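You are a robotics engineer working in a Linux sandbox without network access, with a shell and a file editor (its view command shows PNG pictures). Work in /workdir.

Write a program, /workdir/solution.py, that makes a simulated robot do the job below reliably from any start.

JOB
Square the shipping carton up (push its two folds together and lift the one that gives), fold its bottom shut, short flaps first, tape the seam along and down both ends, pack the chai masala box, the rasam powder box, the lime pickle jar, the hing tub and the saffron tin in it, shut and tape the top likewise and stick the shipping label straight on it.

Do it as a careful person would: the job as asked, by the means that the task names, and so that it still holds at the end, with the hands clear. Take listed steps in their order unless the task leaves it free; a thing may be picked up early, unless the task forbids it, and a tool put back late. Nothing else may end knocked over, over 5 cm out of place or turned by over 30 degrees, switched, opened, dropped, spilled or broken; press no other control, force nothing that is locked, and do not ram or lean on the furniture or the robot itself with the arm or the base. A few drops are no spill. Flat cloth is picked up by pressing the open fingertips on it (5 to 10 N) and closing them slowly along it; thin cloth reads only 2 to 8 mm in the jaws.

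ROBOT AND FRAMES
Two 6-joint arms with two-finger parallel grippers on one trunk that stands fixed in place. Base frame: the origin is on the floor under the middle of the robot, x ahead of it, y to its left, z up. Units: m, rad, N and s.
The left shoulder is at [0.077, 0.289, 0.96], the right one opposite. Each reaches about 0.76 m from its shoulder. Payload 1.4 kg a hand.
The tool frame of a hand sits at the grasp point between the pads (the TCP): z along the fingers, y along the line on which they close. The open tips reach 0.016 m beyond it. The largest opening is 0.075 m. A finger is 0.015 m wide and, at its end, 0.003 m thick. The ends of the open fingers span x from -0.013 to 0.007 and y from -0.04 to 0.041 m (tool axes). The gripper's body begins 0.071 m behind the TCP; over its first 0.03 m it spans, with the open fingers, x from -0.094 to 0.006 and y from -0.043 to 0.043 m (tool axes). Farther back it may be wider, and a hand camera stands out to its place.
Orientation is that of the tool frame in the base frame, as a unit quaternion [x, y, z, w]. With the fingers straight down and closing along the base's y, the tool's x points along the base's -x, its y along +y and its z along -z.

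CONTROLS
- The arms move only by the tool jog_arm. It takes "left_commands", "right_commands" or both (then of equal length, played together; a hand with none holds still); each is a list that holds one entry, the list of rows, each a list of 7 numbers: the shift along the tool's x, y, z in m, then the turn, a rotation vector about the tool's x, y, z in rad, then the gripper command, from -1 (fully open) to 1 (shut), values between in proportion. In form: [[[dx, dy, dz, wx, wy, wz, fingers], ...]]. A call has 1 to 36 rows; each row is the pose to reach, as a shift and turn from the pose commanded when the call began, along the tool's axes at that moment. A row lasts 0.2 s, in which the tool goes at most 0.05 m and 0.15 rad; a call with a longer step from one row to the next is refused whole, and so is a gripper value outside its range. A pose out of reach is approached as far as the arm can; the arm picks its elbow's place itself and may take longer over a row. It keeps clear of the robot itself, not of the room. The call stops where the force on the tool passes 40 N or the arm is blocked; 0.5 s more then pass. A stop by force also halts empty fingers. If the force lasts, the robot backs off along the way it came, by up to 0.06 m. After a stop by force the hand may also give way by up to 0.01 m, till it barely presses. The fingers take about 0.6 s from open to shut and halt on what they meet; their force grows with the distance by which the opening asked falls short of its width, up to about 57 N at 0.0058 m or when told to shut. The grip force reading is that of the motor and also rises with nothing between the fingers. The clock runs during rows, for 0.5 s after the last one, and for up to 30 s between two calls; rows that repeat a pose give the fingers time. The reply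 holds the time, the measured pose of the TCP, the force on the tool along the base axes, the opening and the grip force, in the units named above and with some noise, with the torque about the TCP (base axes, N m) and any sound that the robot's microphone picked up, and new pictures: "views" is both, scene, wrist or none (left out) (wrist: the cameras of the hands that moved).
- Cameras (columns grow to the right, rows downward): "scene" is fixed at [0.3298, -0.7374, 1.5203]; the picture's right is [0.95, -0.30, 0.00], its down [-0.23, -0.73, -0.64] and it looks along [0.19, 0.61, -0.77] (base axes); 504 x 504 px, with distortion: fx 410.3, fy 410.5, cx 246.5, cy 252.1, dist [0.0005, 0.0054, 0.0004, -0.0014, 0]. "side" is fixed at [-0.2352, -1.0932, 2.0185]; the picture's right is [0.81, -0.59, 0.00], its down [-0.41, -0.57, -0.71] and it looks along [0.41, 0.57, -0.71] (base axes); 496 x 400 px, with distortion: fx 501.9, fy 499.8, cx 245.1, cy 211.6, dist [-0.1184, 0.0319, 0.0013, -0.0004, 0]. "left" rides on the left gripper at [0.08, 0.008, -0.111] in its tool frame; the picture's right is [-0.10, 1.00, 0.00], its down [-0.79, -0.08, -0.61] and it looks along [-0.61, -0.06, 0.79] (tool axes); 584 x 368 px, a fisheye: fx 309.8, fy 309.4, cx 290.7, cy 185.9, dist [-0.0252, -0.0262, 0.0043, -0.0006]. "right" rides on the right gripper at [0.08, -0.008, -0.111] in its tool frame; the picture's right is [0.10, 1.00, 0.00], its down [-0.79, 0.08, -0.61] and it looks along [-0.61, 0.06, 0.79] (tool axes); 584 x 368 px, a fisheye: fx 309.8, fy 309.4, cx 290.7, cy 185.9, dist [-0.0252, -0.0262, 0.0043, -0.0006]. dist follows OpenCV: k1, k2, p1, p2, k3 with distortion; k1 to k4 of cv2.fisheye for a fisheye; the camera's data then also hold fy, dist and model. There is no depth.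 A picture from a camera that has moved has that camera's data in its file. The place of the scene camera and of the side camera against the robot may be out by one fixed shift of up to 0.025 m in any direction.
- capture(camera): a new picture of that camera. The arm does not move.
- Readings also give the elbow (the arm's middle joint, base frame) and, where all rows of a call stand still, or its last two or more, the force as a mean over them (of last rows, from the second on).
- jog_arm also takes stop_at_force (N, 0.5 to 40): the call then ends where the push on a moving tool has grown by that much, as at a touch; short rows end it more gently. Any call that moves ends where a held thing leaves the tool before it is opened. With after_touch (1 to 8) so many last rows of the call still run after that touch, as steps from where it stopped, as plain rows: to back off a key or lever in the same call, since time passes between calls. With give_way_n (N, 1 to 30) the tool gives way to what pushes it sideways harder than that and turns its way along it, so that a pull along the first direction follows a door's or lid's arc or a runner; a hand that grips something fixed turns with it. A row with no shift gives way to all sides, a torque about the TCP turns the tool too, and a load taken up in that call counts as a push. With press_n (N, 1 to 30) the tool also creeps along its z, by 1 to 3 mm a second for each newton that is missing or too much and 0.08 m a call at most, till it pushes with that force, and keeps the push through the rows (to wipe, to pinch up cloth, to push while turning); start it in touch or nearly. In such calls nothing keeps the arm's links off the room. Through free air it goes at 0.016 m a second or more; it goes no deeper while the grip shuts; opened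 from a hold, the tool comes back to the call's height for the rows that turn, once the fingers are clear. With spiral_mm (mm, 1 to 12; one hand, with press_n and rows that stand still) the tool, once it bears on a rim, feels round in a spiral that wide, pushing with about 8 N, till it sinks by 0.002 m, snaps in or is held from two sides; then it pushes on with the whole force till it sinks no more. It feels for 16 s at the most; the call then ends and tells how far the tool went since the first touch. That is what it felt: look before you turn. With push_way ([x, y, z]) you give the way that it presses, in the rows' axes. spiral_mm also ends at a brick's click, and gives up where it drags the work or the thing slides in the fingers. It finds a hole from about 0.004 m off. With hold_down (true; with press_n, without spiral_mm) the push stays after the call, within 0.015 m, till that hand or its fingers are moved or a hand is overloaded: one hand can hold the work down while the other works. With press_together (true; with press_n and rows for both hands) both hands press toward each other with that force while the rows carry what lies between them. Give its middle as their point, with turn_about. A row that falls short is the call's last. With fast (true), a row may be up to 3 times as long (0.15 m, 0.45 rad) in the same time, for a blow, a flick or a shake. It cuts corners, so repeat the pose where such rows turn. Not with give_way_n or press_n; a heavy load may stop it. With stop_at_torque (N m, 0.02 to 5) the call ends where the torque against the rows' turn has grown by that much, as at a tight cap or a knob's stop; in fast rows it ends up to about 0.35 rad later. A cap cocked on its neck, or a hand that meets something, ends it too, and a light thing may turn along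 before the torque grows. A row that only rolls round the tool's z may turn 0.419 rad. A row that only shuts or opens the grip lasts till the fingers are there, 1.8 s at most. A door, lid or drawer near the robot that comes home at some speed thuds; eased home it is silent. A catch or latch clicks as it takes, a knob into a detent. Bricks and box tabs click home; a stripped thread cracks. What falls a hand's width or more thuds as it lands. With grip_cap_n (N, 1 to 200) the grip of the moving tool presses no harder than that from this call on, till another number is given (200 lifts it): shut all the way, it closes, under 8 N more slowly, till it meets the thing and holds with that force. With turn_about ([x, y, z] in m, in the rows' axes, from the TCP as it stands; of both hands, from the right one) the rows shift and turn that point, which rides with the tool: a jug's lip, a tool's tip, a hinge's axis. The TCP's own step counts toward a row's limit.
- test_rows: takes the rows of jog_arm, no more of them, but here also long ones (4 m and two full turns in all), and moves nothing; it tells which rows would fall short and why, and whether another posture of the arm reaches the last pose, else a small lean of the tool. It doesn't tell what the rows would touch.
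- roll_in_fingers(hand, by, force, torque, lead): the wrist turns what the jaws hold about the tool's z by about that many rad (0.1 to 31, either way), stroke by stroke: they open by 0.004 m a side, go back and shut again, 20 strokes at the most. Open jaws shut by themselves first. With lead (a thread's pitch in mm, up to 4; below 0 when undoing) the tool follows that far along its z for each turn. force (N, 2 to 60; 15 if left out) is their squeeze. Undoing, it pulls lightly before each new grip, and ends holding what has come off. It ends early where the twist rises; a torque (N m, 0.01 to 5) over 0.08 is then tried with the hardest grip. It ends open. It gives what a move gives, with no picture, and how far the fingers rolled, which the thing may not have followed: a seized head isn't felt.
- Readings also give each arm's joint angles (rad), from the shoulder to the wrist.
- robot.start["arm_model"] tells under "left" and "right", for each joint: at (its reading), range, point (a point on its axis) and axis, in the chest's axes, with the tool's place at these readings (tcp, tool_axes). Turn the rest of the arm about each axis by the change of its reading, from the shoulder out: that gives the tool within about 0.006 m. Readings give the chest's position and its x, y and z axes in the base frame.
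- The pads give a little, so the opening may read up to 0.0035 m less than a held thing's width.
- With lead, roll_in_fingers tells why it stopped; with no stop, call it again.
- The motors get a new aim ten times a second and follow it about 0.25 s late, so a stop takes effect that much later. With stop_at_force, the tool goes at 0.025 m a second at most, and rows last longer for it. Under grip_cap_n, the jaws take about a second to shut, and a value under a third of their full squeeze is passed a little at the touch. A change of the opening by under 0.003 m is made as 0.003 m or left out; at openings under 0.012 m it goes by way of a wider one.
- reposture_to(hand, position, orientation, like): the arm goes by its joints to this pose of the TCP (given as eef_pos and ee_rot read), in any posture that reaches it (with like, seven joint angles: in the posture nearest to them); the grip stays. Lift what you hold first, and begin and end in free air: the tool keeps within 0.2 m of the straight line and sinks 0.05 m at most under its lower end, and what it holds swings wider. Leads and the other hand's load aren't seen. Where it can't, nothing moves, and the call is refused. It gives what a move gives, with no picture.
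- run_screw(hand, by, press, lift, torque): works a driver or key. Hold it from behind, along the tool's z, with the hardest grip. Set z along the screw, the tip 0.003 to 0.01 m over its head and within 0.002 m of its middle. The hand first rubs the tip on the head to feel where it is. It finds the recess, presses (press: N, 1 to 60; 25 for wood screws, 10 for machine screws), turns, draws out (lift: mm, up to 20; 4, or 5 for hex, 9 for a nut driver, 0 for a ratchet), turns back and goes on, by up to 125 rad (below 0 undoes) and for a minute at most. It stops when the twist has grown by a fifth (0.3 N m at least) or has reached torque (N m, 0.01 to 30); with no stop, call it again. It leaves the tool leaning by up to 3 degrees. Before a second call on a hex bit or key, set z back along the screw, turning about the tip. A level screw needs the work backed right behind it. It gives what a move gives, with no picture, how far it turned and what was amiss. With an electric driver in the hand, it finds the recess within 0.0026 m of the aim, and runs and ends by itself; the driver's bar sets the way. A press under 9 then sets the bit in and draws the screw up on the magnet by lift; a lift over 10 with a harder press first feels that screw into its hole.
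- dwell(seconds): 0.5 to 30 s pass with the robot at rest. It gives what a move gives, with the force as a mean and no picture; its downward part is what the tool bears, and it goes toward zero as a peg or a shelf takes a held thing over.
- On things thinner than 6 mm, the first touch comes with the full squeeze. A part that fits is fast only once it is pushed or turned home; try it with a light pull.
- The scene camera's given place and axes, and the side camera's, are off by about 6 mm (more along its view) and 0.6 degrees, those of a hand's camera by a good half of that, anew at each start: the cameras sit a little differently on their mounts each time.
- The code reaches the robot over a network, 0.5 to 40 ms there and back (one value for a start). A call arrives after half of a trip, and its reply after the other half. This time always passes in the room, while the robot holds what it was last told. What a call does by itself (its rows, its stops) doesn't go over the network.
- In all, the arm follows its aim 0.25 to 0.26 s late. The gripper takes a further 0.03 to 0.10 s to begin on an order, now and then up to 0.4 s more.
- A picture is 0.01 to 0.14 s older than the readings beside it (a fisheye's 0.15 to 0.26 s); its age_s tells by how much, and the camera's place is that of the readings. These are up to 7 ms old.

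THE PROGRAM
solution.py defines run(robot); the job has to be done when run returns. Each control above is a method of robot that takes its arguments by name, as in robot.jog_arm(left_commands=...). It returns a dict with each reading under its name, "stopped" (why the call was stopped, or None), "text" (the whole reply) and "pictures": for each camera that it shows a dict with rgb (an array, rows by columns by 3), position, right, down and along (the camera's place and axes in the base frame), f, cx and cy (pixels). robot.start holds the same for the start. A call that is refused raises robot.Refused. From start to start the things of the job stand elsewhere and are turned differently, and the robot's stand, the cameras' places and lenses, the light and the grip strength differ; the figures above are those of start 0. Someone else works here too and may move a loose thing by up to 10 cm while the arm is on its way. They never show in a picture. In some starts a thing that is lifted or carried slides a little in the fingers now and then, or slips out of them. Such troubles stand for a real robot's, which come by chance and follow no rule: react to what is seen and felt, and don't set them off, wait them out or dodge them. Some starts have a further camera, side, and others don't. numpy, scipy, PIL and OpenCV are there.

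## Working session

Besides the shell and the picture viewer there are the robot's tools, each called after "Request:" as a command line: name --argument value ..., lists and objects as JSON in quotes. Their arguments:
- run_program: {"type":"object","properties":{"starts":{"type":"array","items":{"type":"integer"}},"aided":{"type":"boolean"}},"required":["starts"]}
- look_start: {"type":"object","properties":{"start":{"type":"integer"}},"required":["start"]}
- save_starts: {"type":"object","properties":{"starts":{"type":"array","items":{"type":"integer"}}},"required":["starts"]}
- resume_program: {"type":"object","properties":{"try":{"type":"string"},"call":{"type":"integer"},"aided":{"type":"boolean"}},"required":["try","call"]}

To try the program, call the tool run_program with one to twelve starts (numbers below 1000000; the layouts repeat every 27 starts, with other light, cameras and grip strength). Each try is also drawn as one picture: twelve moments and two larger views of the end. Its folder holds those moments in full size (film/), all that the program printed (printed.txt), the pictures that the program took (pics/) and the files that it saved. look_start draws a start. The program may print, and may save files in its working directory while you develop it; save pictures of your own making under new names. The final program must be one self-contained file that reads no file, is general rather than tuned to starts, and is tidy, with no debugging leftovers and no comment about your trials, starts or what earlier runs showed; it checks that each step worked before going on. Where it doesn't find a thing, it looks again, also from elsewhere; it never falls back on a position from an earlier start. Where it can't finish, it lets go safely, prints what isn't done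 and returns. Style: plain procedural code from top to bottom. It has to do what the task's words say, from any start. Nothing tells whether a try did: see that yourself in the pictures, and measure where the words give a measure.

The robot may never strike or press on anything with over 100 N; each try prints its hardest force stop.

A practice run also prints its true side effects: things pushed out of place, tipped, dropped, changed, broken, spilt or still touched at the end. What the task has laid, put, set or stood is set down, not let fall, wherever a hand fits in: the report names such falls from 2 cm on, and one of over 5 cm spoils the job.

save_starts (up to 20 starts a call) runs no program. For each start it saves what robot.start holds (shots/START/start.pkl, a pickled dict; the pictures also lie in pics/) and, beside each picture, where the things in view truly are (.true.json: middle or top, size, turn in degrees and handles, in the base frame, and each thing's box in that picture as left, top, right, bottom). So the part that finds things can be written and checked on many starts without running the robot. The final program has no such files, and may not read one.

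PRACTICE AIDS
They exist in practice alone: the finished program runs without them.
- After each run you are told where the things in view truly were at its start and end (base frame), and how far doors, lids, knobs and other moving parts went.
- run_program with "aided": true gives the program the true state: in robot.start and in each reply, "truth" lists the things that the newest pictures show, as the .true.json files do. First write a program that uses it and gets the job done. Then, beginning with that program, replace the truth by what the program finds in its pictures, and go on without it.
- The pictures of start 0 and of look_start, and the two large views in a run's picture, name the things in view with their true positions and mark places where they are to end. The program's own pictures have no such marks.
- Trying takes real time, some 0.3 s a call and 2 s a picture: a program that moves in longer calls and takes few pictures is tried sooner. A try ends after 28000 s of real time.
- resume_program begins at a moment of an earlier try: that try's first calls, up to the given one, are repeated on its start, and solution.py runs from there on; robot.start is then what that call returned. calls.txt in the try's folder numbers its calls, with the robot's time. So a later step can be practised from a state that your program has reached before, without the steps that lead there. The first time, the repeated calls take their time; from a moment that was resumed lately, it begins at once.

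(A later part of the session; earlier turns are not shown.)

Request:
run_program --starts '[0,1,2,3,5,7,9,12]' --aided true

```text
start 0: the program ran to its end; ended at 902 s after 549 calls; force stops 0; side effects: none; picture: runs/100_start0/film.png
truly, at the start (base frame, m): chai masala box middle [0.561, 0.283, 0.777], turned 122.0 degrees; shipping carton inside top [0.483, -0.155, 0.828], turned -90.0 degrees; rasam powder box middle [0.375, 0.162, 0.777], turned 132.0 degrees; lime pickle jar middle [0.527, 0.02, 0.775], turned 150.0 degrees; hing tub middle [0.449, 0.174, 0.771], turned 6.0 degrees; saffron tin middle [0.573, 0.16, 0.758], turned -131.0 degrees; shipping label middle [0.653, 0.09, 0.815], turned -90.0 degrees; shipping carton left bottom flap middle [0.438, -0.12, 0.749], turned to 0.0 degrees (shut 90.0, open 0.0); shipping carton front bottom flap middle [0.434, -0.155, 0.742], turned to 0.0 degrees (shut 90.0, open 0.0); shipping carton left wall middle [0.528, -0.12, 0.749], turned to 2.0 degrees (shut 90.0, open 0.0); shipping carton back bottom flap middle [0.434, -0.325, 0.752], turned to 0.0 degrees (shut 90.0, open 0.0); shipping carton right bottom flap middle [0.438, -0.36, 0.745], turned to -0.0 degrees (shut 90.0, open 0.0); label feeder middle [0.679, 0.09, 0.777], turned -90.0 degrees; shipping carton left top flap middle [0.618, -0.12, 0.749], turned to 0.0 degrees (shut 90.0, open 0.0); shipping carton back wall middle [0.528, -0.325, 0.752], turned to 178.0 degrees (shut 90.0, open 0.0); shipping carton front top flap middle [0.622, -0.155, 0.742], turned to 0.0 degrees (shut 90.0, open 0.0)
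truly, at the end (base frame, m): shipping carton middle [0.526, -0.154, 0.793], turned -94.0 degrees; chai masala box middle [0.561, 0.283, 0.777], turned 122.0 degrees; rasam powder box middle [0.375, 0.162, 0.777], turned 132.0 degrees; lime pickle jar middle [0.402, 0.287, 0.766], turned -96.0 degrees; hing tub middle [0.406, -0.233, 0.778], turned -112.0 degrees; shipping label middle [0.653, 0.09, 0.815], turned -90.0 degrees; shipping carton right top flap middle [0.431, -0.265, 0.882], turned to 5.4 degrees (shut 90.0, open 0.0); shipping carton back top flap middle [0.352, -0.14, 0.886], turned to -1.0 degrees (shut 90.0, open 0.0); shipping carton left top flap middle [0.448, -0.027, 0.882], turned to 1.3 degrees (shut 90.0, open 0.0); label feeder middle [0.679, 0.09, 0.777], turned -90.0 degrees; shipping carton left wall middle [0.448, -0.026, 0.793], turned to 90.5 degrees (shut 90.0, open 0.0); shipping carton right wall middle [0.431, -0.269, 0.793], turned to 90.5 degrees (shut 90.0, open 0.0); shipping carton back wall middle [0.353, -0.14, 0.792], turned to 89.5 degrees (shut 90.0, open 0.0); shipping carton left bottom flap middle [0.445, -0.069, 0.746], turned to 89.7 degrees (shut 90.0, open 0.0); shipping carton front top flap middle [0.525, -0.154, 0.887], turned to 0.9 degrees (shut 90.0, open 0.0); shipping carton back bottom flap middle [0.396, -0.143, 0.742], turned to 90.0 degrees (shut 90.0, open 0.0)
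truly, parts that move: shipping carton left bottom flap turns from 90 (shut) to 0 (open) degrees: 0 at the start, 0 to 94.1 on the way, 89.7 at the end; shipping carton front bottom flap turns from 90 (shut) to 0 (open) degrees: 0 at the start, -1.5 to 90.2 on the way, 89.9 at the end; shipping carton left wall turns from 90 (shut) to 0 (open) degrees: 2 at the start, 2 to 99.8 on the way, 90.5 at the end; shipping carton back bottom flap turns from 90 (shut) to 0 (open) degrees: 0 at the start, -8.6 to 90.3 on the way, 90 at the end; shipping carton right bottom flap turns from 90 (shut) to 0 (open) degrees: -0 at the start, -0.5 to 99.9 on the way, 89.7 at the end; shipping carton left top flap turns from 90 (shut) to 0 (open) degrees: 0 at the start, -0.2 to 7.2 on the way, 1.3 at the end; shipping carton back wall turns from 90 (shut) to 0 (open) degrees: 178 at the start, 45 to 178 on the way, 89.5 at the end; shipping carton front top flap turns from 90 (shut) to 0 (open) degrees: 0 at the start, -0.6 to 1.9 on the way, 0.9 at the end

start 1: the program ran to its end; ended at 698 s after 412 calls; force stops 0; side effects: none; picture: runs/100_start1/film.png
truly, at the start (base frame, m): chai masala box middle [0.359, -0.049, 0.777], turned -123.0 degrees; shipping carton inside top [0.501, -0.173, 0.828], turned -92.0 degrees; rasam powder box middle [0.432, 0.228, 0.777], turned 178.0 degrees; lime pickle jar middle [0.512, 0.034, 0.775], turned 79.0 degrees; hing tub middle [0.434, 0.069, 0.771], turned 72.0 degrees; saffron tin middle [0.459, 0.151, 0.758], turned -93.0 degrees; shipping label middle [0.598, 0.054, 0.815], turned -99.0 degrees; shipping carton left bottom flap middle [0.457, -0.137, 0.749], turned to 0.0 degrees (shut 90.0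, open 0.0); shipping carton front bottom flap middle [0.452, -0.172, 0.742], turned to 0.0 degrees (shut 90.0, open 0.0); shipping carton back bottom flap middle [0.446, -0.342, 0.752], turned to 0.0 degrees (shut 90.0, open 0.0); shipping carton left wall middle [0.547, -0.14, 0.749], turned to 2.0 degrees (shut 90.0, open 0.0); shipping carton right bottom flap middle [0.449, -0.377, 0.745], turned to -0.0 degrees (shut 90.0, open 0.0); shipping carton back wall middle [0.54, -0.345, 0.752], turned to 178.0 degrees (shut 90.0, open 0.0); label feeder middle [0.623, 0.05, 0.777], turned -99.0 degrees; shipping carton right wall middle [0.539, -0.38, 0.745], turned to 2.0 degrees (shut 90.0, open 0.0); shipping carton left top flap middle [0.637, -0.143, 0.749], turned to 0.0 degrees (shut 90.0, open 0.0)
truly, at the end (base frame, m): shipping carton middle [0.492, -0.083, 0.792], turned -92.0 degrees; chai masala box middle [0.33, 0.303, 0.777], turned 2.0 degrees; rasam powder box middle [0.429, 0.224, 0.777], turned 168.0 degrees; lime pickle jar middle [0.531, 0.302, 0.775], turned 63.0 degrees; hing tub middle [0.434, 0.069, 0.771], turned 72.0 degrees; saffron tin middle [0.462, -0.44, 0.758], turned 134.0 degrees; shipping label middle [0.598, 0.054, 0.815], turned -99.0 degrees; shipping carton left top flap middle [0.41, 0.04, 0.883], turned to 1.4 degrees (shut 90.0, open 0.0); shipping carton right top flap middle [0.402, -0.174, 0.872], turned to 41.3 degrees (shut 90.0, open 0.0); shipping carton left wall middle [0.41, 0.041, 0.793], turned to 89.6 degrees (shut 90.0, open 0.0); shipping carton back top flap middle [0.318, -0.077, 0.887], turned to -1.3 degrees (shut 90.0, open 0.0); shipping carton right wall middle [0.4, -0.202, 0.793], turned to 89.6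 degrees (shut 90.0, open 0.0); shipping carton left bottom flap middle [0.408, -0.002, 0.746], turned to 89.7 degrees (shut 90.0, open 0.0); shipping carton back wall middle [0.318, -0.078, 0.793], turned to 90.4 degrees (shut 90.0, open 0.0); shipping carton front top flap middle [0.493, -0.083, 0.886], turned to -1.3 degrees (shut 90.0, open 0.0); shipping carton back bottom flap middle [0.361, -0.079, 0.742], turned to 89.9 degrees (shut 90.0, open 0.0)
truly, parts that move: shipping carton left bottom flap turns from 90 (shut) to 0 (open) degrees: 0 at the start, 0 to 95 on the way, 89.7 at the end; shipping carton front bottom flap turns from 90 (shut) to 0 (open) degrees: 0 at the start, -1.7 to 90.3 on the way, 89.9 at the end; shipping carton back bottom flap turns from 90 (shut) to 0 (open) degrees: 0 at the start, -7.3 to 90.3 on the way, 89.9 at the end; shipping carton left wall turns from 90 (shut) to 0 (open) degrees: 2 at the start, 2 to 103.1 on the way, 89.6 at the end; shipping carton right bottom flap turns from 90 (shut) to 0 (open) degrees: -0 at the start, -0.4 to 100.8 on the way, 89.7 at the end; shipping carton back wall turns from 90 (shut) to 0 (open) degrees: 178 at the start, 45 to 178 on the way, 90.4 at the end; shipping carton right wall turns from 90 (shut) to 0 (open) degrees: 2 at the start, 2 to 135 on the way, 89.6 at the end; shipping carton left top flap turns from 90 (shut) to 0 (open) degrees: 0 at the start, 0 to 2.7 on the way, 1.4 at the end

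start 2: the program ran to its end; ended at 667 s after 376 calls; force stops 0; side effects: none; picture: runs/100_start2/film.png
truly, at the start (base frame, m): chai masala box middle [0.431, 0.084, 0.777], turned 36.0 degrees; shipping carton inside top [0.474, -0.122, 0.828], turned -86.0 degrees; rasam powder box middle [0.422, 0.261, 0.777], turned 152.0 degrees; lime pickle jar middle [0.55, 0.096, 0.775], turned -81.0 degrees; hing tub middle [0.406, 0.172, 0.771], turned -52.0 degrees; saffron tin middle [0.601, 0.257, 0.758], turned 115.0 degrees; shipping label middle [0.686, 0.109, 0.815], turned -65.0 degrees; shipping carton left bottom flap middle [0.427, -0.091, 0.749], turned to 0.0 degrees (shut 90.0, open 0.0); shipping carton front bottom flap middle [0.425, -0.126, 0.742], turned to 0.0 degrees (shut 90.0, open 0.0); shipping carton left wall middle [0.516, -0.084, 0.749], turned to 2.0 degrees (shut 90.0, open 0.0); shipping carton back bottom flap middle [0.438, -0.295, 0.752], turned to 0.0 degrees (shut 90.0, open 0.0); shipping carton back wall middle [0.531, -0.289, 0.752], turned to 178.0 degrees (shut 90.0, open 0.0); shipping carton left top flap middle [0.606, -0.078, 0.749], turned to 0.0 degrees (shut 90.0, open 0.0); shipping carton front top flap middle [0.612, -0.112, 0.742], turned to 0.0 degrees (shut 90.0, open 0.0)
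truly, at the end (base frame, m): shipping carton middle [0.359, -0.15, 0.876], turned -85.0 degrees; chai masala box middle [0.504, 0.201, 0.777], turned -11.0 degrees; shipping carton inside top [0.446, -0.142, 0.921], turned -85.0 degrees; rasam powder box middle [0.422, 0.261, 0.777], turned 152.0 degrees; lime pickle jar middle [0.523, 0.298, 0.775], turned -11.0 degrees; hing tub middle [0.406, 0.172, 0.771], turned -52.0 degrees; saffron tin middle [0.601, 0.257, 0.758], turned 115.0 degrees; shipping label middle [0.686, 0.109, 0.815], turned -65.0 degrees; shipping carton left wall middle [0.436, -0.023, 0.876], turned to 88.3 degrees (shut 90.0, open 0.0); shipping carton left bottom flap middle [0.438, -0.066, 0.923], turned to 89.7 degrees (shut 90.0, open 0.0); shipping carton right bottom flap middle [0.454, -0.223, 0.923], turned to 89.7 degrees (shut 90.0, open 0.0); shipping carton front bottom flap middle [0.402, -0.146, 0.927], turned to 89.9 degrees (shut 90.0, open 0.0); shipping carton right wall middle [0.457, -0.266, 0.876], turned to 88.3 degrees (shut 90.0, open 0.0); shipping carton left top flap middle [0.435, -0.007, 0.79], turned to -22.5 degrees (shut 90.0, open 0.0); shipping carton front top flap middle [0.359, -0.15, 0.783], turned to -0.5 degrees (shut 90.0, open 0.0); shipping carton right top flap middle [0.457, -0.276, 0.788], turned to -13.5 degrees (shut 90.0, open 0.0)
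truly, parts that move: shipping carton left bottom flap turns from 90 (shut) to 0 (open) degrees: 0 at the start, 0 to 98.3 on the way, 89.7 at the end; shipping carton front bottom flap turns from 90 (shut) to 0 (open) degrees: 0 at the start, -2.3 to 90.3 on the way, 89.9 at the end; shipping carton left wall turns from 90 (shut) to 0 (open) degrees: 2 at the start, 2 to 135 on the way, 88.3 at the end; shipping carton back bottom flap turns from 90 (shut) to 0 (open) degrees: 0 at the start, -8.2 to 90.3 on the way, 89.8 at the end; shipping carton back wall turns from 90 (shut) to 0 (open) degrees: 178 at the start, 45 to 178 on the way, 91.7 at the end; shipping carton left top flap turns from 90 (shut) to 0 (open) degrees: 0 at the start, -51.7 to 10.6 on the way, -22.5 at the end; shipping carton front top flap turns from 90 (shut) to 0 (open) degrees: 0 at the start, -0.5 to 1.4 on the way, -0.5 at the end; shipping carton back top flap turns from 90 (shut) to 0 (open) degrees: 0 at the start, -0.6 to 2.5 on the way, -0.1 at the end

start 3: the program ran to its end; ended at 672 s after 404 calls; force stops 1, the hardest at 40 N; side effects: order carton left is still touched; order carton right top is still touched; order carton front top is still touched; order saffron is still touched; picture: runs/100_start3/film.png
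truly, at the start (base frame, m): chai masala box middle [0.334, 0.049, 0.777], turned 88.0 degrees; shipping carton inside top [0.414, -0.167, 0.828], turned -99.0 degrees; rasam powder box middle [0.356, 0.278, 0.777], turned 25.0 degrees; lime pickle jar middle [0.361, 0.151, 0.775], turned 40.0 degrees; hing tub middle [0.518, 0.263, 0.771], turned 82.0 degrees; saffron tin middle [0.453, 0.038, 0.758], turned -131.0 degrees; shipping label middle [0.573, 0.09, 0.815], turned -110.0 degrees; shipping carton left bottom flap middle [0.375, -0.125, 0.749], turned to 0.0 degrees (shut 90.0, open 0.0); shipping carton front bottom flap middle [0.365, -0.159, 0.742], turned to 0.0 degrees (shut 90.0, open 0.0); shipping carton left wall middle [0.464, -0.139, 0.749], turned to 2.0 degrees (shut 90.0, open 0.0); shipping carton back bottom flap middle [0.338, -0.326, 0.752], turned to 0.0 degrees (shut 90.0, open 0.0); shipping carton right bottom flap middle [0.336, -0.362, 0.745], turned to -0.0 degrees (shut 90.0, open 0.0); shipping carton back wall middle [0.431, -0.342, 0.752], turned to 178.0 degrees (shut 90.0, open 0.0); shipping carton left top flap middle [0.553, -0.154, 0.749], turned to 0.0 degrees (shut 90.0, open 0.0); shipping carton front top flap middle [0.551, -0.189, 0.742], turned to 0.0 degrees (shut 90.0, open 0.0); shipping carton right wall middle [0.425, -0.376, 0.745], turned to 2.0 degrees (shut 90.0, open 0.0)
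truly, at the end (base frame, m): shipping carton middle [0.523, 0.301, 0.978], turned -58.0 degrees; chai masala box middle [0.456, 0.118, 0.777], turned 156.0 degrees; shipping carton inside top [0.44, 0.278, 0.931], turned -58.0 degrees; rasam powder box middle [0.353, 0.275, 0.777], turned 17.0 degrees; lime pickle jar middle [0.361, 0.151, 0.775], turned 40.0 degrees; hing tub middle [0.52, 0.262, 0.771], turned 82.0 degrees; saffron tin middle [0.498, 0.3, 0.947], turned 85.0 degrees; shipping label middle [0.573, 0.09, 0.815], turned -110.0 degrees; shipping carton front bottom flap middle [0.477, 0.302, 0.929], turned to 89.7 degrees (shut 90.0, open 0.0); shipping carton right bottom flap middle [0.477, 0.22, 0.893], turned to 89.7 degrees (shut 90.0, open 0.0); shipping carton right top flap middle [0.492, 0.184, 0.95], turned to 125.5 degrees (shut 90.0, open 0.0); shipping carton back bottom flap middle [0.401, 0.26, 0.923], turned to 89.2 degrees (shut 90.0, open 0.0); shipping carton right wall middle [0.504, 0.167, 0.915], turned to 90.3 degrees (shut 90.0, open 0.0); shipping carton back wall middle [0.372, 0.217, 0.965], turned to 89.7 degrees (shut 90.0, open 0.0); shipping carton left bottom flap middle [0.402, 0.338, 0.966], turned to 89.7 degrees (shut 90.0, open 0.0); shipping carton front top flap middle [0.538, 0.26, 1.061], turned to 0.5 degrees (shut 90.0, open 0.0)
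truly, parts that move: shipping carton left bottom flap turns from 90 (shut) to 0 (open) degrees: 0 at the start, 0 to 95.8 on the way, 89.7 at the end; shipping carton front bottom flap turns from 90 (shut) to 0 (open) degrees: 0 at the start, -1.5 to 90.3 on the way, 89.7 at the end; shipping carton left wall turns from 90 (shut) to 0 (open) degrees: 2 at the start, 2 to 110.7 on the way, 90.4 at the end; shipping carton back bottom flap turns from 90 (shut) to 0 (open) degrees: 0 at the start, -24.7 to 90.3 on the way, 89.2 at the end; shipping carton right bottom flap turns from 90 (shut) to 0 (open) degrees: -0 at the start, -0.1 to 99.5 on the way, 89.7 at the end; shipping carton back wall turns from 90 (shut) to 0 (open) degrees: 178 at the start, 45 to 178 on the way, 89.7 at the end; shipping carton left top flap turns from 90 (shut) to 0 (open) degrees: 0 at the start, -0.3 to 1.9 on the way, 1.3 at the end; shipping carton front top flap turns from 90 (shut) to 0 (open) degrees: 0 at the start, -12.6 to 3 on the way, 0.5 at the end

start 5: the program ran to its end; ended at 608 s after 337 calls; force stops 0; side effects: none; picture: runs/100_start5/film.png
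truly, at the start (base frame, m): shipping carton middle [0.478, -0.105, 0.742], turned -90.0 degrees; chai masala box middle [0.479, 0.19, 0.777], turned -68.0 degrees; shipping carton inside top [0.433, -0.105, 0.828], turned -90.0 degrees; rasam powder box middle [0.333, 0.112, 0.777], turned 81.0 degrees; lime pickle jar middle [0.588, 0.282, 0.775], turned -138.0 degrees; hing tub middle [0.658, 0.027, 0.771], turned -71.0 degrees; saffron tin middle [0.469, 0.352, 0.758], turned 96.0 degrees; shipping label middle [0.603, 0.14, 0.815], turned -90.0 degrees; shipping carton left bottom flap middle [0.388, -0.07, 0.749], turned to 0.0 degrees (shut 90.0, open 0.0); shipping carton front bottom flap middle [0.384, -0.105, 0.742], turned to 0.0 degrees (shut 90.0, open 0.0); shipping carton left wall middle [0.478, -0.07, 0.749], turned to 2.0 degrees (shut 90.0, open 0.0); shipping carton back bottom flap middle [0.384, -0.275, 0.752], turned to 0.0 degrees (shut 90.0, open 0.0); shipping carton right bottom flap middle [0.388, -0.31, 0.745], turned to -0.0 degrees (shut 90.0, open 0.0); shipping carton back wall middle [0.478, -0.275, 0.752], turned to 178.0 degrees (shut 90.0, open 0.0); label feeder middle [0.629, 0.14, 0.777], turned -90.0 degrees; shipping carton left top flap middle [0.568, -0.07, 0.749], turned to 0.0 degrees (shut 90.0, open 0.0)
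truly, at the end (base frame, m): shipping carton middle [0.581, -0.276, 0.792], turned -92.0 degrees; chai masala box middle [0.479, 0.19, 0.777], turned -68.0 degrees; shipping carton inside top [0.494, -0.273, 0.748], turned -92.0 degrees; rasam powder box middle [0.373, 0.259, 0.777], turned 172.0 degrees; lime pickle jar middle [0.588, 0.282, 0.775], turned -138.0 degrees; hing tub middle [0.389, 0.136, 0.771], turned -57.0 degrees; saffron tin middle [0.469, 0.352, 0.758], turned 96.0 degrees; shipping label middle [0.603, 0.14, 0.815], turned -90.0 degrees; shipping carton back top flap middle [0.406, -0.271, 0.886], turned to -1.5 degrees (shut 90.0, open 0.0); shipping carton back wall middle [0.407, -0.271, 0.793], turned to 90.6 degrees (shut 90.0, open 0.0); shipping carton right top flap middle [0.49, -0.365, 0.87], turned to 44.4 degrees (shut 90.0, open 0.0); shipping carton right wall middle [0.489, -0.395, 0.793], turned to 89.4 degrees (shut 90.0, open 0.0); shipping carton back bottom flap middle [0.45, -0.273, 0.742], turned to 89.9 degrees (shut 90.0, open 0.0); shipping carton left top flap middle [0.5, -0.125, 0.873], turned to -38.6 degrees (shut 90.0, open 0.0); shipping carton right bottom flap middle [0.491, -0.352, 0.746], turned to 89.7 degrees (shut 90.0, open 0.0); shipping carton front top flap middle [0.581, -0.276, 0.886], turned to -0.0 degrees (shut 90.0, open 0.0)
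truly, parts that move: shipping carton left bottom flap turns from 90 (shut) to 0 (open) degrees: 0 at the start, 0 to 96.4 on the way, 89.7 at the end; shipping carton front bottom flap turns from 90 (shut) to 0 (open) degrees: 0 at the start, -1.5 to 90.3 on the way, 89.9 at the end; shipping carton left wall turns from 90 (shut) to 0 (open) degrees: 2 at the start, 2 to 135 on the way, 89.4 at the end; shipping carton back bottom flap turns from 90 (shut) to 0 (open) degrees: 0 at the start, -26.2 to 90.3 on the way, 89.9 at the end; shipping carton right bottom flap turns from 90 (shut) to 0 (open) degrees: -0 at the start, -0.1 to 100.1 on the way, 89.7 at the end; shipping carton back wall turns from 90 (shut) to 0 (open) degrees: 178 at the start, 45 to 178 on the way, 90.6 at the end; shipping carton left top flap turns from 90 (shut) to 0 (open) degrees: 0 at the start, -56 to 1.3 on the way, -38.6 at the end; shipping carton right wall turns from 90 (shut) to 0 (open) degrees: 2 at the start, 2 to 89.5 on the way, 89.4 at the end

start 7: the program ran to its end; ended at 534 s after 318 calls; force stops 2, the hardest at 40 N; side effects: order carton back bottom is still touched; order carton front bottom is still touched; picture: runs/100_start7/film.png
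truly, at the start (base frame, m): shipping carton middle [0.444, -0.203, 0.742], turned -92.0 degrees; chai masala box middle [0.361, 0.018, 0.777], turned -180.0 degrees; shipping carton inside top [0.399, -0.201, 0.828], turned -92.0 degrees; rasam powder box middle [0.565, 0.204, 0.777], turned -45.0 degrees; lime pickle jar middle [0.416, 0.086, 0.775], turned -152.0 degrees; hing tub middle [0.394, 0.248, 0.771], turned -164.0 degrees; saffron tin middle [0.404, 0.173, 0.758], turned 109.0 degrees; shipping label middle [0.627, 0.043, 0.815], turned -64.0 degrees; shipping carton left bottom flap middle [0.355, -0.165, 0.749], turned to 0.0 degrees (shut 90.0, open 0.0); shipping carton front bottom flap middle [0.35, -0.2, 0.742], turned to 0.0 degrees (shut 90.0, open 0.0); shipping carton left wall middle [0.445, -0.168, 0.749], turned to 2.0 degrees (shut 90.0, open 0.0); shipping carton back bottom flap middle [0.344, -0.369, 0.752], turned to 0.0 degrees (shut 90.0, open 0.0); shipping carton left top flap middle [0.535, -0.171, 0.749], turned to 0.0 degrees (shut 90.0, open 0.0); shipping carton front top flap middle [0.538, -0.206, 0.742], turned to 0.0 degrees (shut 90.0, open 0.0); shipping carton back wall middle [0.438, -0.373, 0.752], turned to 178.0 degrees (shut 90.0, open 0.0); shipping carton right bottom flap middle [0.347, -0.405, 0.745], turned to -0.0 degrees (shut 90.0, open 0.0)
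truly, at the end (base frame, m): shipping carton middle [0.348, -0.136, 0.876], turned -87.0 degrees; chai masala box middle [0.493, 0.298, 0.777], turned 179.0 degrees; shipping carton inside top [0.434, -0.132, 0.921], turned -87.0 degrees; rasam powder box middle [0.565, 0.204, 0.777], turned -45.0 degrees; lime pickle jar middle [0.416, 0.086, 0.775], turned -152.0 degrees; hing tub middle [0.394, 0.248, 0.771], turned -164.0 degrees; saffron tin middle [0.404, 0.173, 0.758], turned 109.0 degrees; shipping label middle [0.627, 0.043, 0.815], turned -64.0 degrees; shipping carton left bottom flap middle [0.429, -0.056, 0.923], turned to 90.0 degrees (shut 90.0, open 0.0); shipping carton left wall middle [0.428, -0.012, 0.876], turned to 88.5 degrees (shut 90.0, open 0.0); shipping carton front bottom flap middle [0.391, -0.134, 0.927], turned to 90.3 degrees (shut 90.0, open 0.0); shipping carton back bottom flap middle [0.478, -0.134, 0.929], turned to 87.7 degrees (shut 90.0, open 0.0); shipping carton right bottom flap middle [0.44, -0.213, 0.923], turned to 90.0 degrees (shut 90.0, open 0.0); shipping carton back wall middle [0.521, -0.132, 0.876], turned to 91.5 degrees (shut 90.0, open 0.0); shipping carton right wall middle [0.441, -0.256, 0.876], turned to 88.5 degrees (shut 90.0, open 0.0); shipping carton left top flap middle [0.428, -0.012, 0.786], turned to 0.0 degrees (shut 90.0, open 0.0)
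truly, parts that move: shipping carton left bottom flap turns from 90 (shut) to 0 (open) degrees: 0 at the start, 0 to 100.6 on the way, 90 at the end; shipping carton front bottom flap turns from 90 (shut) to 0 (open) degrees: 0 at the start, -2.8 to 90.3 on the way, 90.3 at the end; shipping carton left wall turns from 90 (shut) to 0 (open) degrees: 2 at the start, 2 to 107.6 on the way, 88.5 at the end; shipping carton back bottom flap turns from 90 (shut) to 0 (open) degrees: 0 at the start, -10.1 to 90.3 on the way, 87.7 at the end; shipping carton left top flap turns from 90 (shut) to 0 (open) degrees: 0 at the start, 0 to 0 on the way, 0 at the end; shipping carton front top flap turns from 90 (shut) to 0 (open) degrees: 0 at the start, -0.8 to 2.3 on the way, 0 at the end; shipping carton back wall turns from 90 (shut) to 0 (open) degrees: 178 at the start, 45 to 178 on the way, 91.5 at the end; shipping carton right bottom flap turns from 90 (shut) to 0 (open) degrees: -0 at the start, -0.1 to 104.2 on the way, 90 at the end

start 9: the program ran to its end; ended at 892 s after 505 calls; force stops 0; side effects: none; picture: runs/100_start9/film.png
truly, at the start (base frame, m): shipping carton middle [0.444, -0.203, 0.742], turned -81.0 degrees; chai masala box middle [0.415, 0.176, 0.777], turned -118.0 degrees; shipping carton inside top [0.4, -0.21, 0.828], turned -81.0 degrees; rasam powder box middle [0.482, 0.268, 0.777], turned 103.0 degrees; lime pickle jar middle [0.45, 0.008, 0.775], turned -152.0 degrees; hing tub middle [0.437, 0.089, 0.771], turned -23.0 degrees; saffron tin middle [0.366, 0.254, 0.758], turned 80.0 degrees; shipping label middle [0.623, 0.09, 0.815], turned -62.0 degrees; shipping carton left bottom flap middle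 [0.35, -0.182, 0.749], turned to 0.0 degrees (shut 90.0, open 0.0); shipping carton front bottom flap middle [0.351, -0.217, 0.742], turned to 0.0 degrees (shut 90.0, open 0.0); shipping carton left wall middle [0.439, -0.168, 0.749], turned to 2.0 degrees (shut 90.0, open 0.0); shipping carton back bottom flap middle [0.377, -0.385, 0.752], turned to 0.0 degrees (shut 90.0, open 0.0); shipping carton left top flap middle [0.528, -0.155, 0.749], turned to 0.0 degrees (shut 90.0, open 0.0); shipping carton front top flap middle [0.537, -0.189, 0.742], turned to 0.0 degrees (shut 90.0, open 0.0); shipping carton back wall middle [0.47, -0.371, 0.752], turned to 178.0 degrees (shut 90.0, open 0.0); shipping carton right bottom flap middle [0.386, -0.419, 0.745], turned to -0.0 degrees (shut 90.0, open 0.0)
truly, at the end (base frame, m): shipping carton middle [0.488, -0.1, 0.792], turned -45.0 degrees; shipping label middle [0.623, 0.09, 0.815], turned -62.0 degrees; red tape gun middle [0.435, -0.635, 0.769], turned 30.0 degrees; shipping carton left top flap middle [0.368, -0.105, 0.839], turned to 90.0 degrees (shut 90.0, open 0.0); shipping carton left wall middle [0.338, -0.074, 0.792], turned to 91.9 degrees (shut 90.0, open 0.0); shipping carton front top flap middle [0.458, -0.131, 0.843], turned to 90.2 degrees (shut 90.0, open 0.0); shipping carton back top flap middle [0.392, -0.188, 0.843], turned to 90.1 degrees (shut 90.0, open 0.0); mustard cup middle [0.418, -1.08, 0.761], turned 0.0 degrees; cardamom cup middle [0.513, -1.08, 0.761], turned 0.0 degrees; shipping carton back wall middle [0.362, -0.219, 0.792], turned to 88.1 degrees (shut 90.0, open 0.0); shipping carton right top flap middle [0.482, -0.214, 0.839], turned to 90.0 degrees (shut 90.0, open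 0.0); shipping carton back bottom flap middle [0.392, -0.188, 0.742], turned to 90.0 degrees (shut 90.0, open 0.0)
truly, parts that move: shipping carton left bottom flap turns from 90 (shut) to 0 (open) degrees: 0 at the start, 0 to 95.8 on the way, 89.7 at the end; shipping carton front bottom flap turns from 90 (shut) to 0 (open) degrees: 0 at the start, -1.5 to 90.3 on the way, 90 at the end; shipping carton left wall turns from 90 (shut) to 0 (open) degrees: 2 at the start, 2 to 108.7 on the way, 91.9 at the end; shipping carton back bottom flap turns from 90 (shut) to 0 (open) degrees: 0 at the start, -25.6 to 90.3 on the way, 90 at the end; shipping carton left top flap turns from 90 (shut) to 0 (open) degrees: 0 at the start, 0 to 97.2 on the way, 90 at the end; shipping carton front top flap turns from 90 (shut) to 0 (open) degrees: 0 at the start, -1 to 90.3 on the way, 90.2 at the end; shipping carton back wall turns from 90 (shut) to 0 (open) degrees: 178 at the start, 45 to 178 on the way, 88.1 at the end; shipping carton right bottom flap turns from 90 (shut) to 0 (open) degrees: -0 at the start, -0.3 to 99.3 on the way, 89.7 at the end

start 12: the program ran to its end; ended at 903 s after 523 calls; force stops 0; side effects: none; picture: runs/100_start12/film.png
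truly, at the start (base frame, m): shipping carton middle [0.428, -0.069, 0.742], turned -5.0 degrees; chai masala box middle [0.397, 0.291, 0.777], turned -160.0 degrees; shipping carton inside top [0.424, -0.114, 0.828], turned -5.0 degrees; rasam powder box middle [0.491, 0.314, 0.777], turned -160.0 degrees; lime pickle jar middle [0.429, 0.172, 0.775], turned 31.0 degrees; hing tub middle [0.342, 0.116, 0.771], turned 124.0 degrees; saffron tin middle [0.598, 0.316, 0.758], turned 6.0 degrees; shipping label middle [0.655, 0.145, 0.815], turned -75.0 degrees; shipping carton left wall middle [0.393, -0.066, 0.749], turned to 2.0 degrees (shut 90.0, open 0.0); shipping carton left bottom flap middle [0.385, -0.156, 0.749], turned to 0.0 degrees (shut 90.0, open 0.0); shipping carton left top flap middle [0.401, 0.023, 0.749], turned to 0.0 degrees (shut 90.0, open 0.0); shipping carton front bottom flap middle [0.42, -0.163, 0.742], turned to 0.0 degrees (shut 90.0, open 0.0); shipping carton front top flap middle [0.437, 0.024, 0.742], turned to 0.0 degrees (shut 90.0, open 0.0); shipping carton back wall middle [0.598, -0.085, 0.752], turned to 178.0 degrees (shut 90.0, open 0.0); shipping carton back bottom flap middle [0.589, -0.178, 0.752], turned to 0.0 degrees (shut 90.0, open 0.0); shipping carton back top flap middle [0.606, 0.009, 0.752], turned to 0.0 degrees (shut 90.0, open 0.0)
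truly, at the end (base frame, m): shipping carton middle [0.491, -0.089, 0.792], turned -46.0 degrees; shipping label middle [0.655, 0.145, 0.815], turned -75.0 degrees; red tape gun middle [0.434, -0.597, 0.769], turned 37.0 degrees; shipping carton left top flap middle [0.371, -0.092, 0.839], turned to 89.9 degrees (shut 90.0, open 0.0); shipping carton left wall middle [0.342, -0.061, 0.792], turned to 91.8 degrees (shut 90.0, open 0.0); mustard cup middle [0.418, -0.98, 0.761], turned 0.0 degrees; cardamom cup middle [0.513, -0.98, 0.761], turned 0.0 degrees; shipping carton front top flap middle [0.46, -0.119, 0.843], turned to 90.2 degrees (shut 90.0, open 0.0); shipping carton back top flap middle [0.394, -0.176, 0.843], turned to 90.1 degrees (shut 90.0, open 0.0); turmeric cup middle [0.608, -0.98, 0.761], turned 0.0 degrees; mace cup middle [0.418, -1.07, 0.761], turned 0.0 degrees; shipping carton back wall middle [0.363, -0.206, 0.792], turned to 88.2 degrees (shut 90.0, open 0.0); shipping carton right wall middle [0.512, -0.235, 0.792], turned to 91.8 degrees (shut 90.0, open 0.0); garam masala cup middle [0.513, -1.07, 0.761], turned 0.0 degrees; shipping carton right top flap middle [0.483, -0.203, 0.839], turned to 89.9 degrees (shut 90.0, open 0.0); shipping carton back bottom flap middle [0.394, -0.176, 0.742], turned to 90.0 degrees (shut 90.0, open 0.0)
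truly, parts that move: shipping carton left wall turns from 90 (shut) to 0 (open) degrees: 2 at the start, 2 to 108.8 on the way, 91.8 at the end; shipping carton left bottom flap turns from 90 (shut) to 0 (open) degrees: 0 at the start, -0.3 to 101.4 on the way, 89.7 at the end; shipping carton left top flap turns from 90 (shut) to 0 (open) degrees: 0 at the start, -0.2 to 100.4 on the way, 89.9 at the end; shipping carton front bottom flap turns from 90 (shut) to 0 (open) degrees: 0 at the start, -1.5 to 90.3 on the way, 90 at the end; shipping carton front top flap turns from 90 (shut) to 0 (open) degrees: 0 at the start, -5.1 to 90.3 on the way, 90.2 at the end; shipping carton back wall turns from 90 (shut) to 0 (open) degrees: 178 at the start, 45 to 178 on the way, 88.2 at the end; shipping carton back bottom flap turns from 90 (shut) to 0 (open) degrees: 0 at the start, -25.3 to 90.3 on the way, 90 at the end; shipping carton back top flap turns from 90 (shut) to 0 (open) degrees: 0 at the start, 0 to 90.3 on the way, 90.1 at the end
```

```bash
cd /workdir && ls && wc -l src/*.py && cat tools/lg.sh && tools/lg.sh 100 'TROUBLE|CRASH|== ckpt|stopped|thud|route|lookout|laid|legs|gone' | cut -c1-220
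```

```text
bak
cmd
data
dev
exp
exp1.py
joints.log
old
pics
runs
shots
solution.py
src
start0
tools
v
    67 src/calib.py
   148 src/carton.py
   234 src/erect.py
   153 src/fold.py
   134 src/geo.py
   244 src/handling.py
    97 src/harness.py
    85 src/job.py
   289 src/motion.py
   121 src/pack.py
    73 src/scene.py
   218 src/seal.py
   127 src/space.py
   198 src/things.py
   218 src/vision.py
  2406 total
#!/bin/bash
# lg.sh run [grep pattern]
for d in $(ls -d /workdir/runs/$1* | sort -t t -k3 -n); do echo "## $(basename $d)"; grep -E "${2:-.}" $d/log.txt | cut -c1-${W:-190}; done
## 100_start0
[65 100s] == ckpt 1 call 65 16:41:37 cpu 6
[103 164s] == ckpt 2 call 103 16:43:19 cpu 8
[106 172s]    >> stopped in row 6 (right hand): the held thing left the tool; the commanded pose is now the measured one [0.3, -0.5, 0.9] [-0.5, 0.4, -0.5]
[113 186s] == ckpt 3 call 113 16:43:52 cpu 9
[169 304s] == ckpt 4 call 169 16:46:46 cpu 11
[235 419s]    laid True ++++-----+++++++++++++++++++++++++++--- +---+++++++++++++++++++++
[293 506s]    laid False ++++++++++++++++++++++++++++++++++++--- +++++++++++++++++++++++++
[344 593s]    laid True ++++++++++++++++++++++++++++++++++++++- +++++++++++++++++++++++++
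[359 621s] == ckpt 5 call 359 16:52:59 cpu 16
[377 662s]    legs [1 1 1 1 1 1]
[386 683s] == ckpt 6 call 386 16:54:25 cpu 19
[549 901s] TROUBLE the lime pickle jar could not be picked up
## 100_start1
[82 127s] == ckpt 1 call 82 16:42:16 cpu 6
[132 213s] == ckpt 2 call 132 16:44:38 cpu 9
[135 221s]    >> stopped in row 6 (right hand): the held thing left the tool; the commanded pose is now the measured one [-0.3, 0.1, 0.1] [-0.7, 0.2, 0.3]
[142 236s] == ckpt 3 call 142 16:45:17 cpu 10
[200 356s] == ckpt 4 call 200 16:47:28 cpu 12
[275 487s]    laid True -+++   +++++++++++++++++++++++++++++++- +  ++++++++++++++++++++++
[290 514s] == ckpt 5 call 290 16:50:33 cpu 14
[308 556s]    legs [1 1 1 1 1 1]
[319 584s] == ckpt 6 call 319 16:51:36 cpu 18
[335 609s]    >> stopped in row 3 (left hand): the arm was blocked; the commanded pose is now the measured one [0.6, -2.2, 2.4] [-0.3, 0.0, 0.6]
[336 614s]    >> stopped in row 17 (left hand): the arm was blocked; the commanded pose is now the measured one [-0.2, 0.4, 0.1] [0.2, -0.4, -0.8]
[412 698s] TROUBLE the hing tub cannot be reached
## 100_start2
[44 73s] == ckpt 1 call 44 16:40:50 cpu 6
[132 195s] == ckpt 2 call 132 16:44:20 cpu 9
[135 202s]    >> stopped in row 6 (right hand): the held thing left the tool; the commanded pose is now the measured one [0.2, 0.7, 0.6] [-0.9, 1.2, 0.3]
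[142 217s] == ckpt 3 call 142 16:45:00 cpu 9
[199 333s] == ckpt 4 call 199 16:47:15 cpu 11
[263 444s]    laid True -+     +++++++++++++++++++++++----++++-    ++++++++++++++++++--++
[308 518s]    >> stopped in row 2 (left hand): the arm was blocked (hand on something outside); the commanded pose is now the measured one [1.6, 0.3, 1.7] [-1.1, 0.5, -2.4]
[309 520s]    >> stopped in row 5 (left hand): the arm was blocked (hand on something outside); the commanded pose is now the measured one [-0.2, -0.3, 1.1] [0.1, 0.9, -1.7]
[310 522s]    >> heard: rip | stopped in row 6 (left hand): the arm was blocked (hand on something outside); the commanded pose is now the measured [1.3, 0.2, 3.0] [-0.1, 0.1, -1.8]
[311 524s]    >> stopped in row 5 (left hand): the arm was blocked (hand on something outside); the commanded pose is now the measured one [0.4, 0.6, 2.4] [0.0, -1.0, -1.3]
[312 526s]    >> stopped in row 7 (left hand): the arm was blocked (hand on something outside); the commanded pose is now the measured one [1.0, 0.9, 3.0] [-0.1, 0.6, -2.7]
[319 538s]    laid True -+++   ++++++++++++++++++++++++---++++- +  +++++++++++++++++++-++
[334 565s] == ckpt 5 call 334 16:51:45 cpu 15
[340 575s]    lookout [-3.  1. -1.] [-2. -2.  8.]
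[351 604s]    lookout [0. 0. 1.] [ 3. -4. 13.]
[351 604s]    legs [ 1  1  1  1  1 -1]
[364 637s]    lookout [-1. -1.  1.] [ 2. -2. 11.]
[364 637s]    legs [-1 -1 -1 -1 -1 -1]
[376 667s]    lookout [-1.  0.  2.] [ 2. -3. 13.]
[376 667s]    legs [-1 -1 -1 -1 -1 -1]
[376 667s] TROUBLE the carton did not come to stand on its bottom
## 100_start3
[65 101s] == ckpt 1 call 65 16:41:40 cpu 6
[123 184s]    >> stopped in row 8 (right hand): the force on the tool passed its limit at 40 N (the readings are from after the stop); the commande [-0.1, 0.3, 0.3] [0.3, 0.5, 3.3]
[134 200s] == ckpt 2 call 134 16:44:18 cpu 9
[144 224s] == ckpt 3 call 144 16:45:00 cpu 10
[202 342s] == ckpt 4 call 202 16:47:14 cpu 11
[265 454s]    laid True -++++   ++++++++++++++++++++++++++++++- ++ ++++++++++++++++++++++
[281 482s] == ckpt 5 call 281 16:49:56 cpu 14
[299 524s]    legs [1 1 1 1 1 0]
[299 524s] == ckpt 6 call 299 16:50:32 cpu 15
[356 602s]    !! route left 0.002 [np.float64(0.006), np.float64(0.031)]
[404 672s] TROUBLE the hing tub could not be picked up
## 100_start5
[53 86s]    >> stopped in row 6 (left hand): the held thing left the tool; the commanded pose is now the measured one [0.9, -0.5, -0.3] [-0.4, -0.8, 0.0]
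[79 117s] == ckpt 1 call 79 16:41:22 cpu 7
[149 222s] == ckpt 2 call 149 16:44:25 cpu 10
[159 245s] == ckpt 3 call 159 16:45:04 cpu 10
[176 283s]    lookout [-7.  3. -0.] [-1.  3. -1.]
[215 360s] == ckpt 4 call 215 16:47:23 cpu 12
[277 472s]    laid True        +++++++++++++++++++++++++++++++-    ++++++++++++++++++++++
[293 500s] == ckpt 5 call 293 16:50:11 cpu 14
[311 542s]    legs [1 1 1 1 1 1]
[324 574s]    legs [1 1 1 1 1 1]
[337 608s]    legs [1 1 1 1 1 1]
[337 608s] TROUBLE the carton did not come to stand on its bottom
## 100_start7
[61 95s] == ckpt 1 call 61 16:40:57 cpu 6
[100 160s]    lookout [-7.  1. -6.] [ 1. -0.  1.]
[100 160s] == ckpt 2 call 100 16:42:55 cpu 8
[103 167s]    >> stopped in row 6 (right hand): the held thing left the tool; the commanded pose is now the measured one [-1.4, -0.1, -1.9] [-1.3, -0.8, 0.1]
[110 182s] == ckpt 3 call 110 16:43:35 cpu 9
[168 302s] == ckpt 4 call 168 16:46:41 cpu 11
[187 338s]    >> heard: thud | stopped in row 2 (right hand): the held thing left the tool; the commanded pose is now the measured one [0.2, -0.3, 3.4] [0.2, -0.3, 0.3]
[206 366s]    >> stopped in row 2 (right hand): the arm was blocked (hand on something outside); the commanded pose is now the measured one [-1.0, 0.0, 2.3] [-0.8, 1.9, 3.7]
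[248 427s]    >> stopped in row 1 (right hand): the force on the tool passed its limit at 40 N (the readings are from after the stop); the commande [-1.0, 0.2, 2.9] [-2.7, 1.0, 1.2]
[306 516s]    >> stopped in row 1 (right hand): the force on the tool passed its limit at 40 N (the readings are from after the stop); the commande [0.8, 0.2, 3.8] [-1.1, 0.7, 0.8]
[318 534s] TROUBLE the tape gun could not be picked up
## 100_start9
[81 121s] == ckpt 1 call 81 16:41:30 cpu 6
[116 180s] == ckpt 2 call 116 16:43:15 cpu 9
[126 204s] == ckpt 3 call 126 16:44:03 cpu 9
[143 242s]    lookout [-0.  2.  7.] [-1. -0. -1.]
[183 323s] == ckpt 4 call 183 16:46:58 cpu 11
[246 435s]    laid True ++++++++++++++++++++++++++++++++++++++- +++++++++++++++++++++++++
[261 463s] == ckpt 5 call 261 16:49:43 cpu 13
[278 504s]    legs [1 1 1 1 1 1]
[287 524s] == ckpt 6 call 287 16:50:36 cpu 15
[390 676s] == ckpt 7 call 390 16:53:22 cpu 20
[436 767s] == ckpt 8 call 436 16:57:32 cpu 22
[499 879s]    laid True +++++++-+++++++++++++++++++++++++++++++ +++++++++++++++++++++++++
[505 892s] == ckpt 9 call 505 17:04:01 cpu 24
## 100_start12
[61 92s] == ckpt 1 call 61 16:40:41 cpu 6
[129 196s] == ckpt 2 call 129 16:43:43 cpu 9
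[139 219s] == ckpt 3 call 139 16:44:23 cpu 10
[197 339s] == ckpt 4 call 197 16:47:04 cpu 12
[261 454s]    laid True        +++++++++++++++++++++++++++++++-    ++++++++++++++++++++++
[276 482s] == ckpt 5 call 276 16:49:52 cpu 14
[294 523s]    legs [0 1 1 1 1 1]
[294 523s] == ckpt 6 call 294 16:50:28 cpu 16
[403 682s] == ckpt 7 call 403 16:53:19 cpu 22
[448 771s] == ckpt 8 call 448 16:57:13 cpu 25
[515 888s]    laid True        ++++++++++++++++++++++++++++++++    ++++++++++++++++++++++
[523 904s] == ckpt 9 call 523 17:03:51 cpu 28
```

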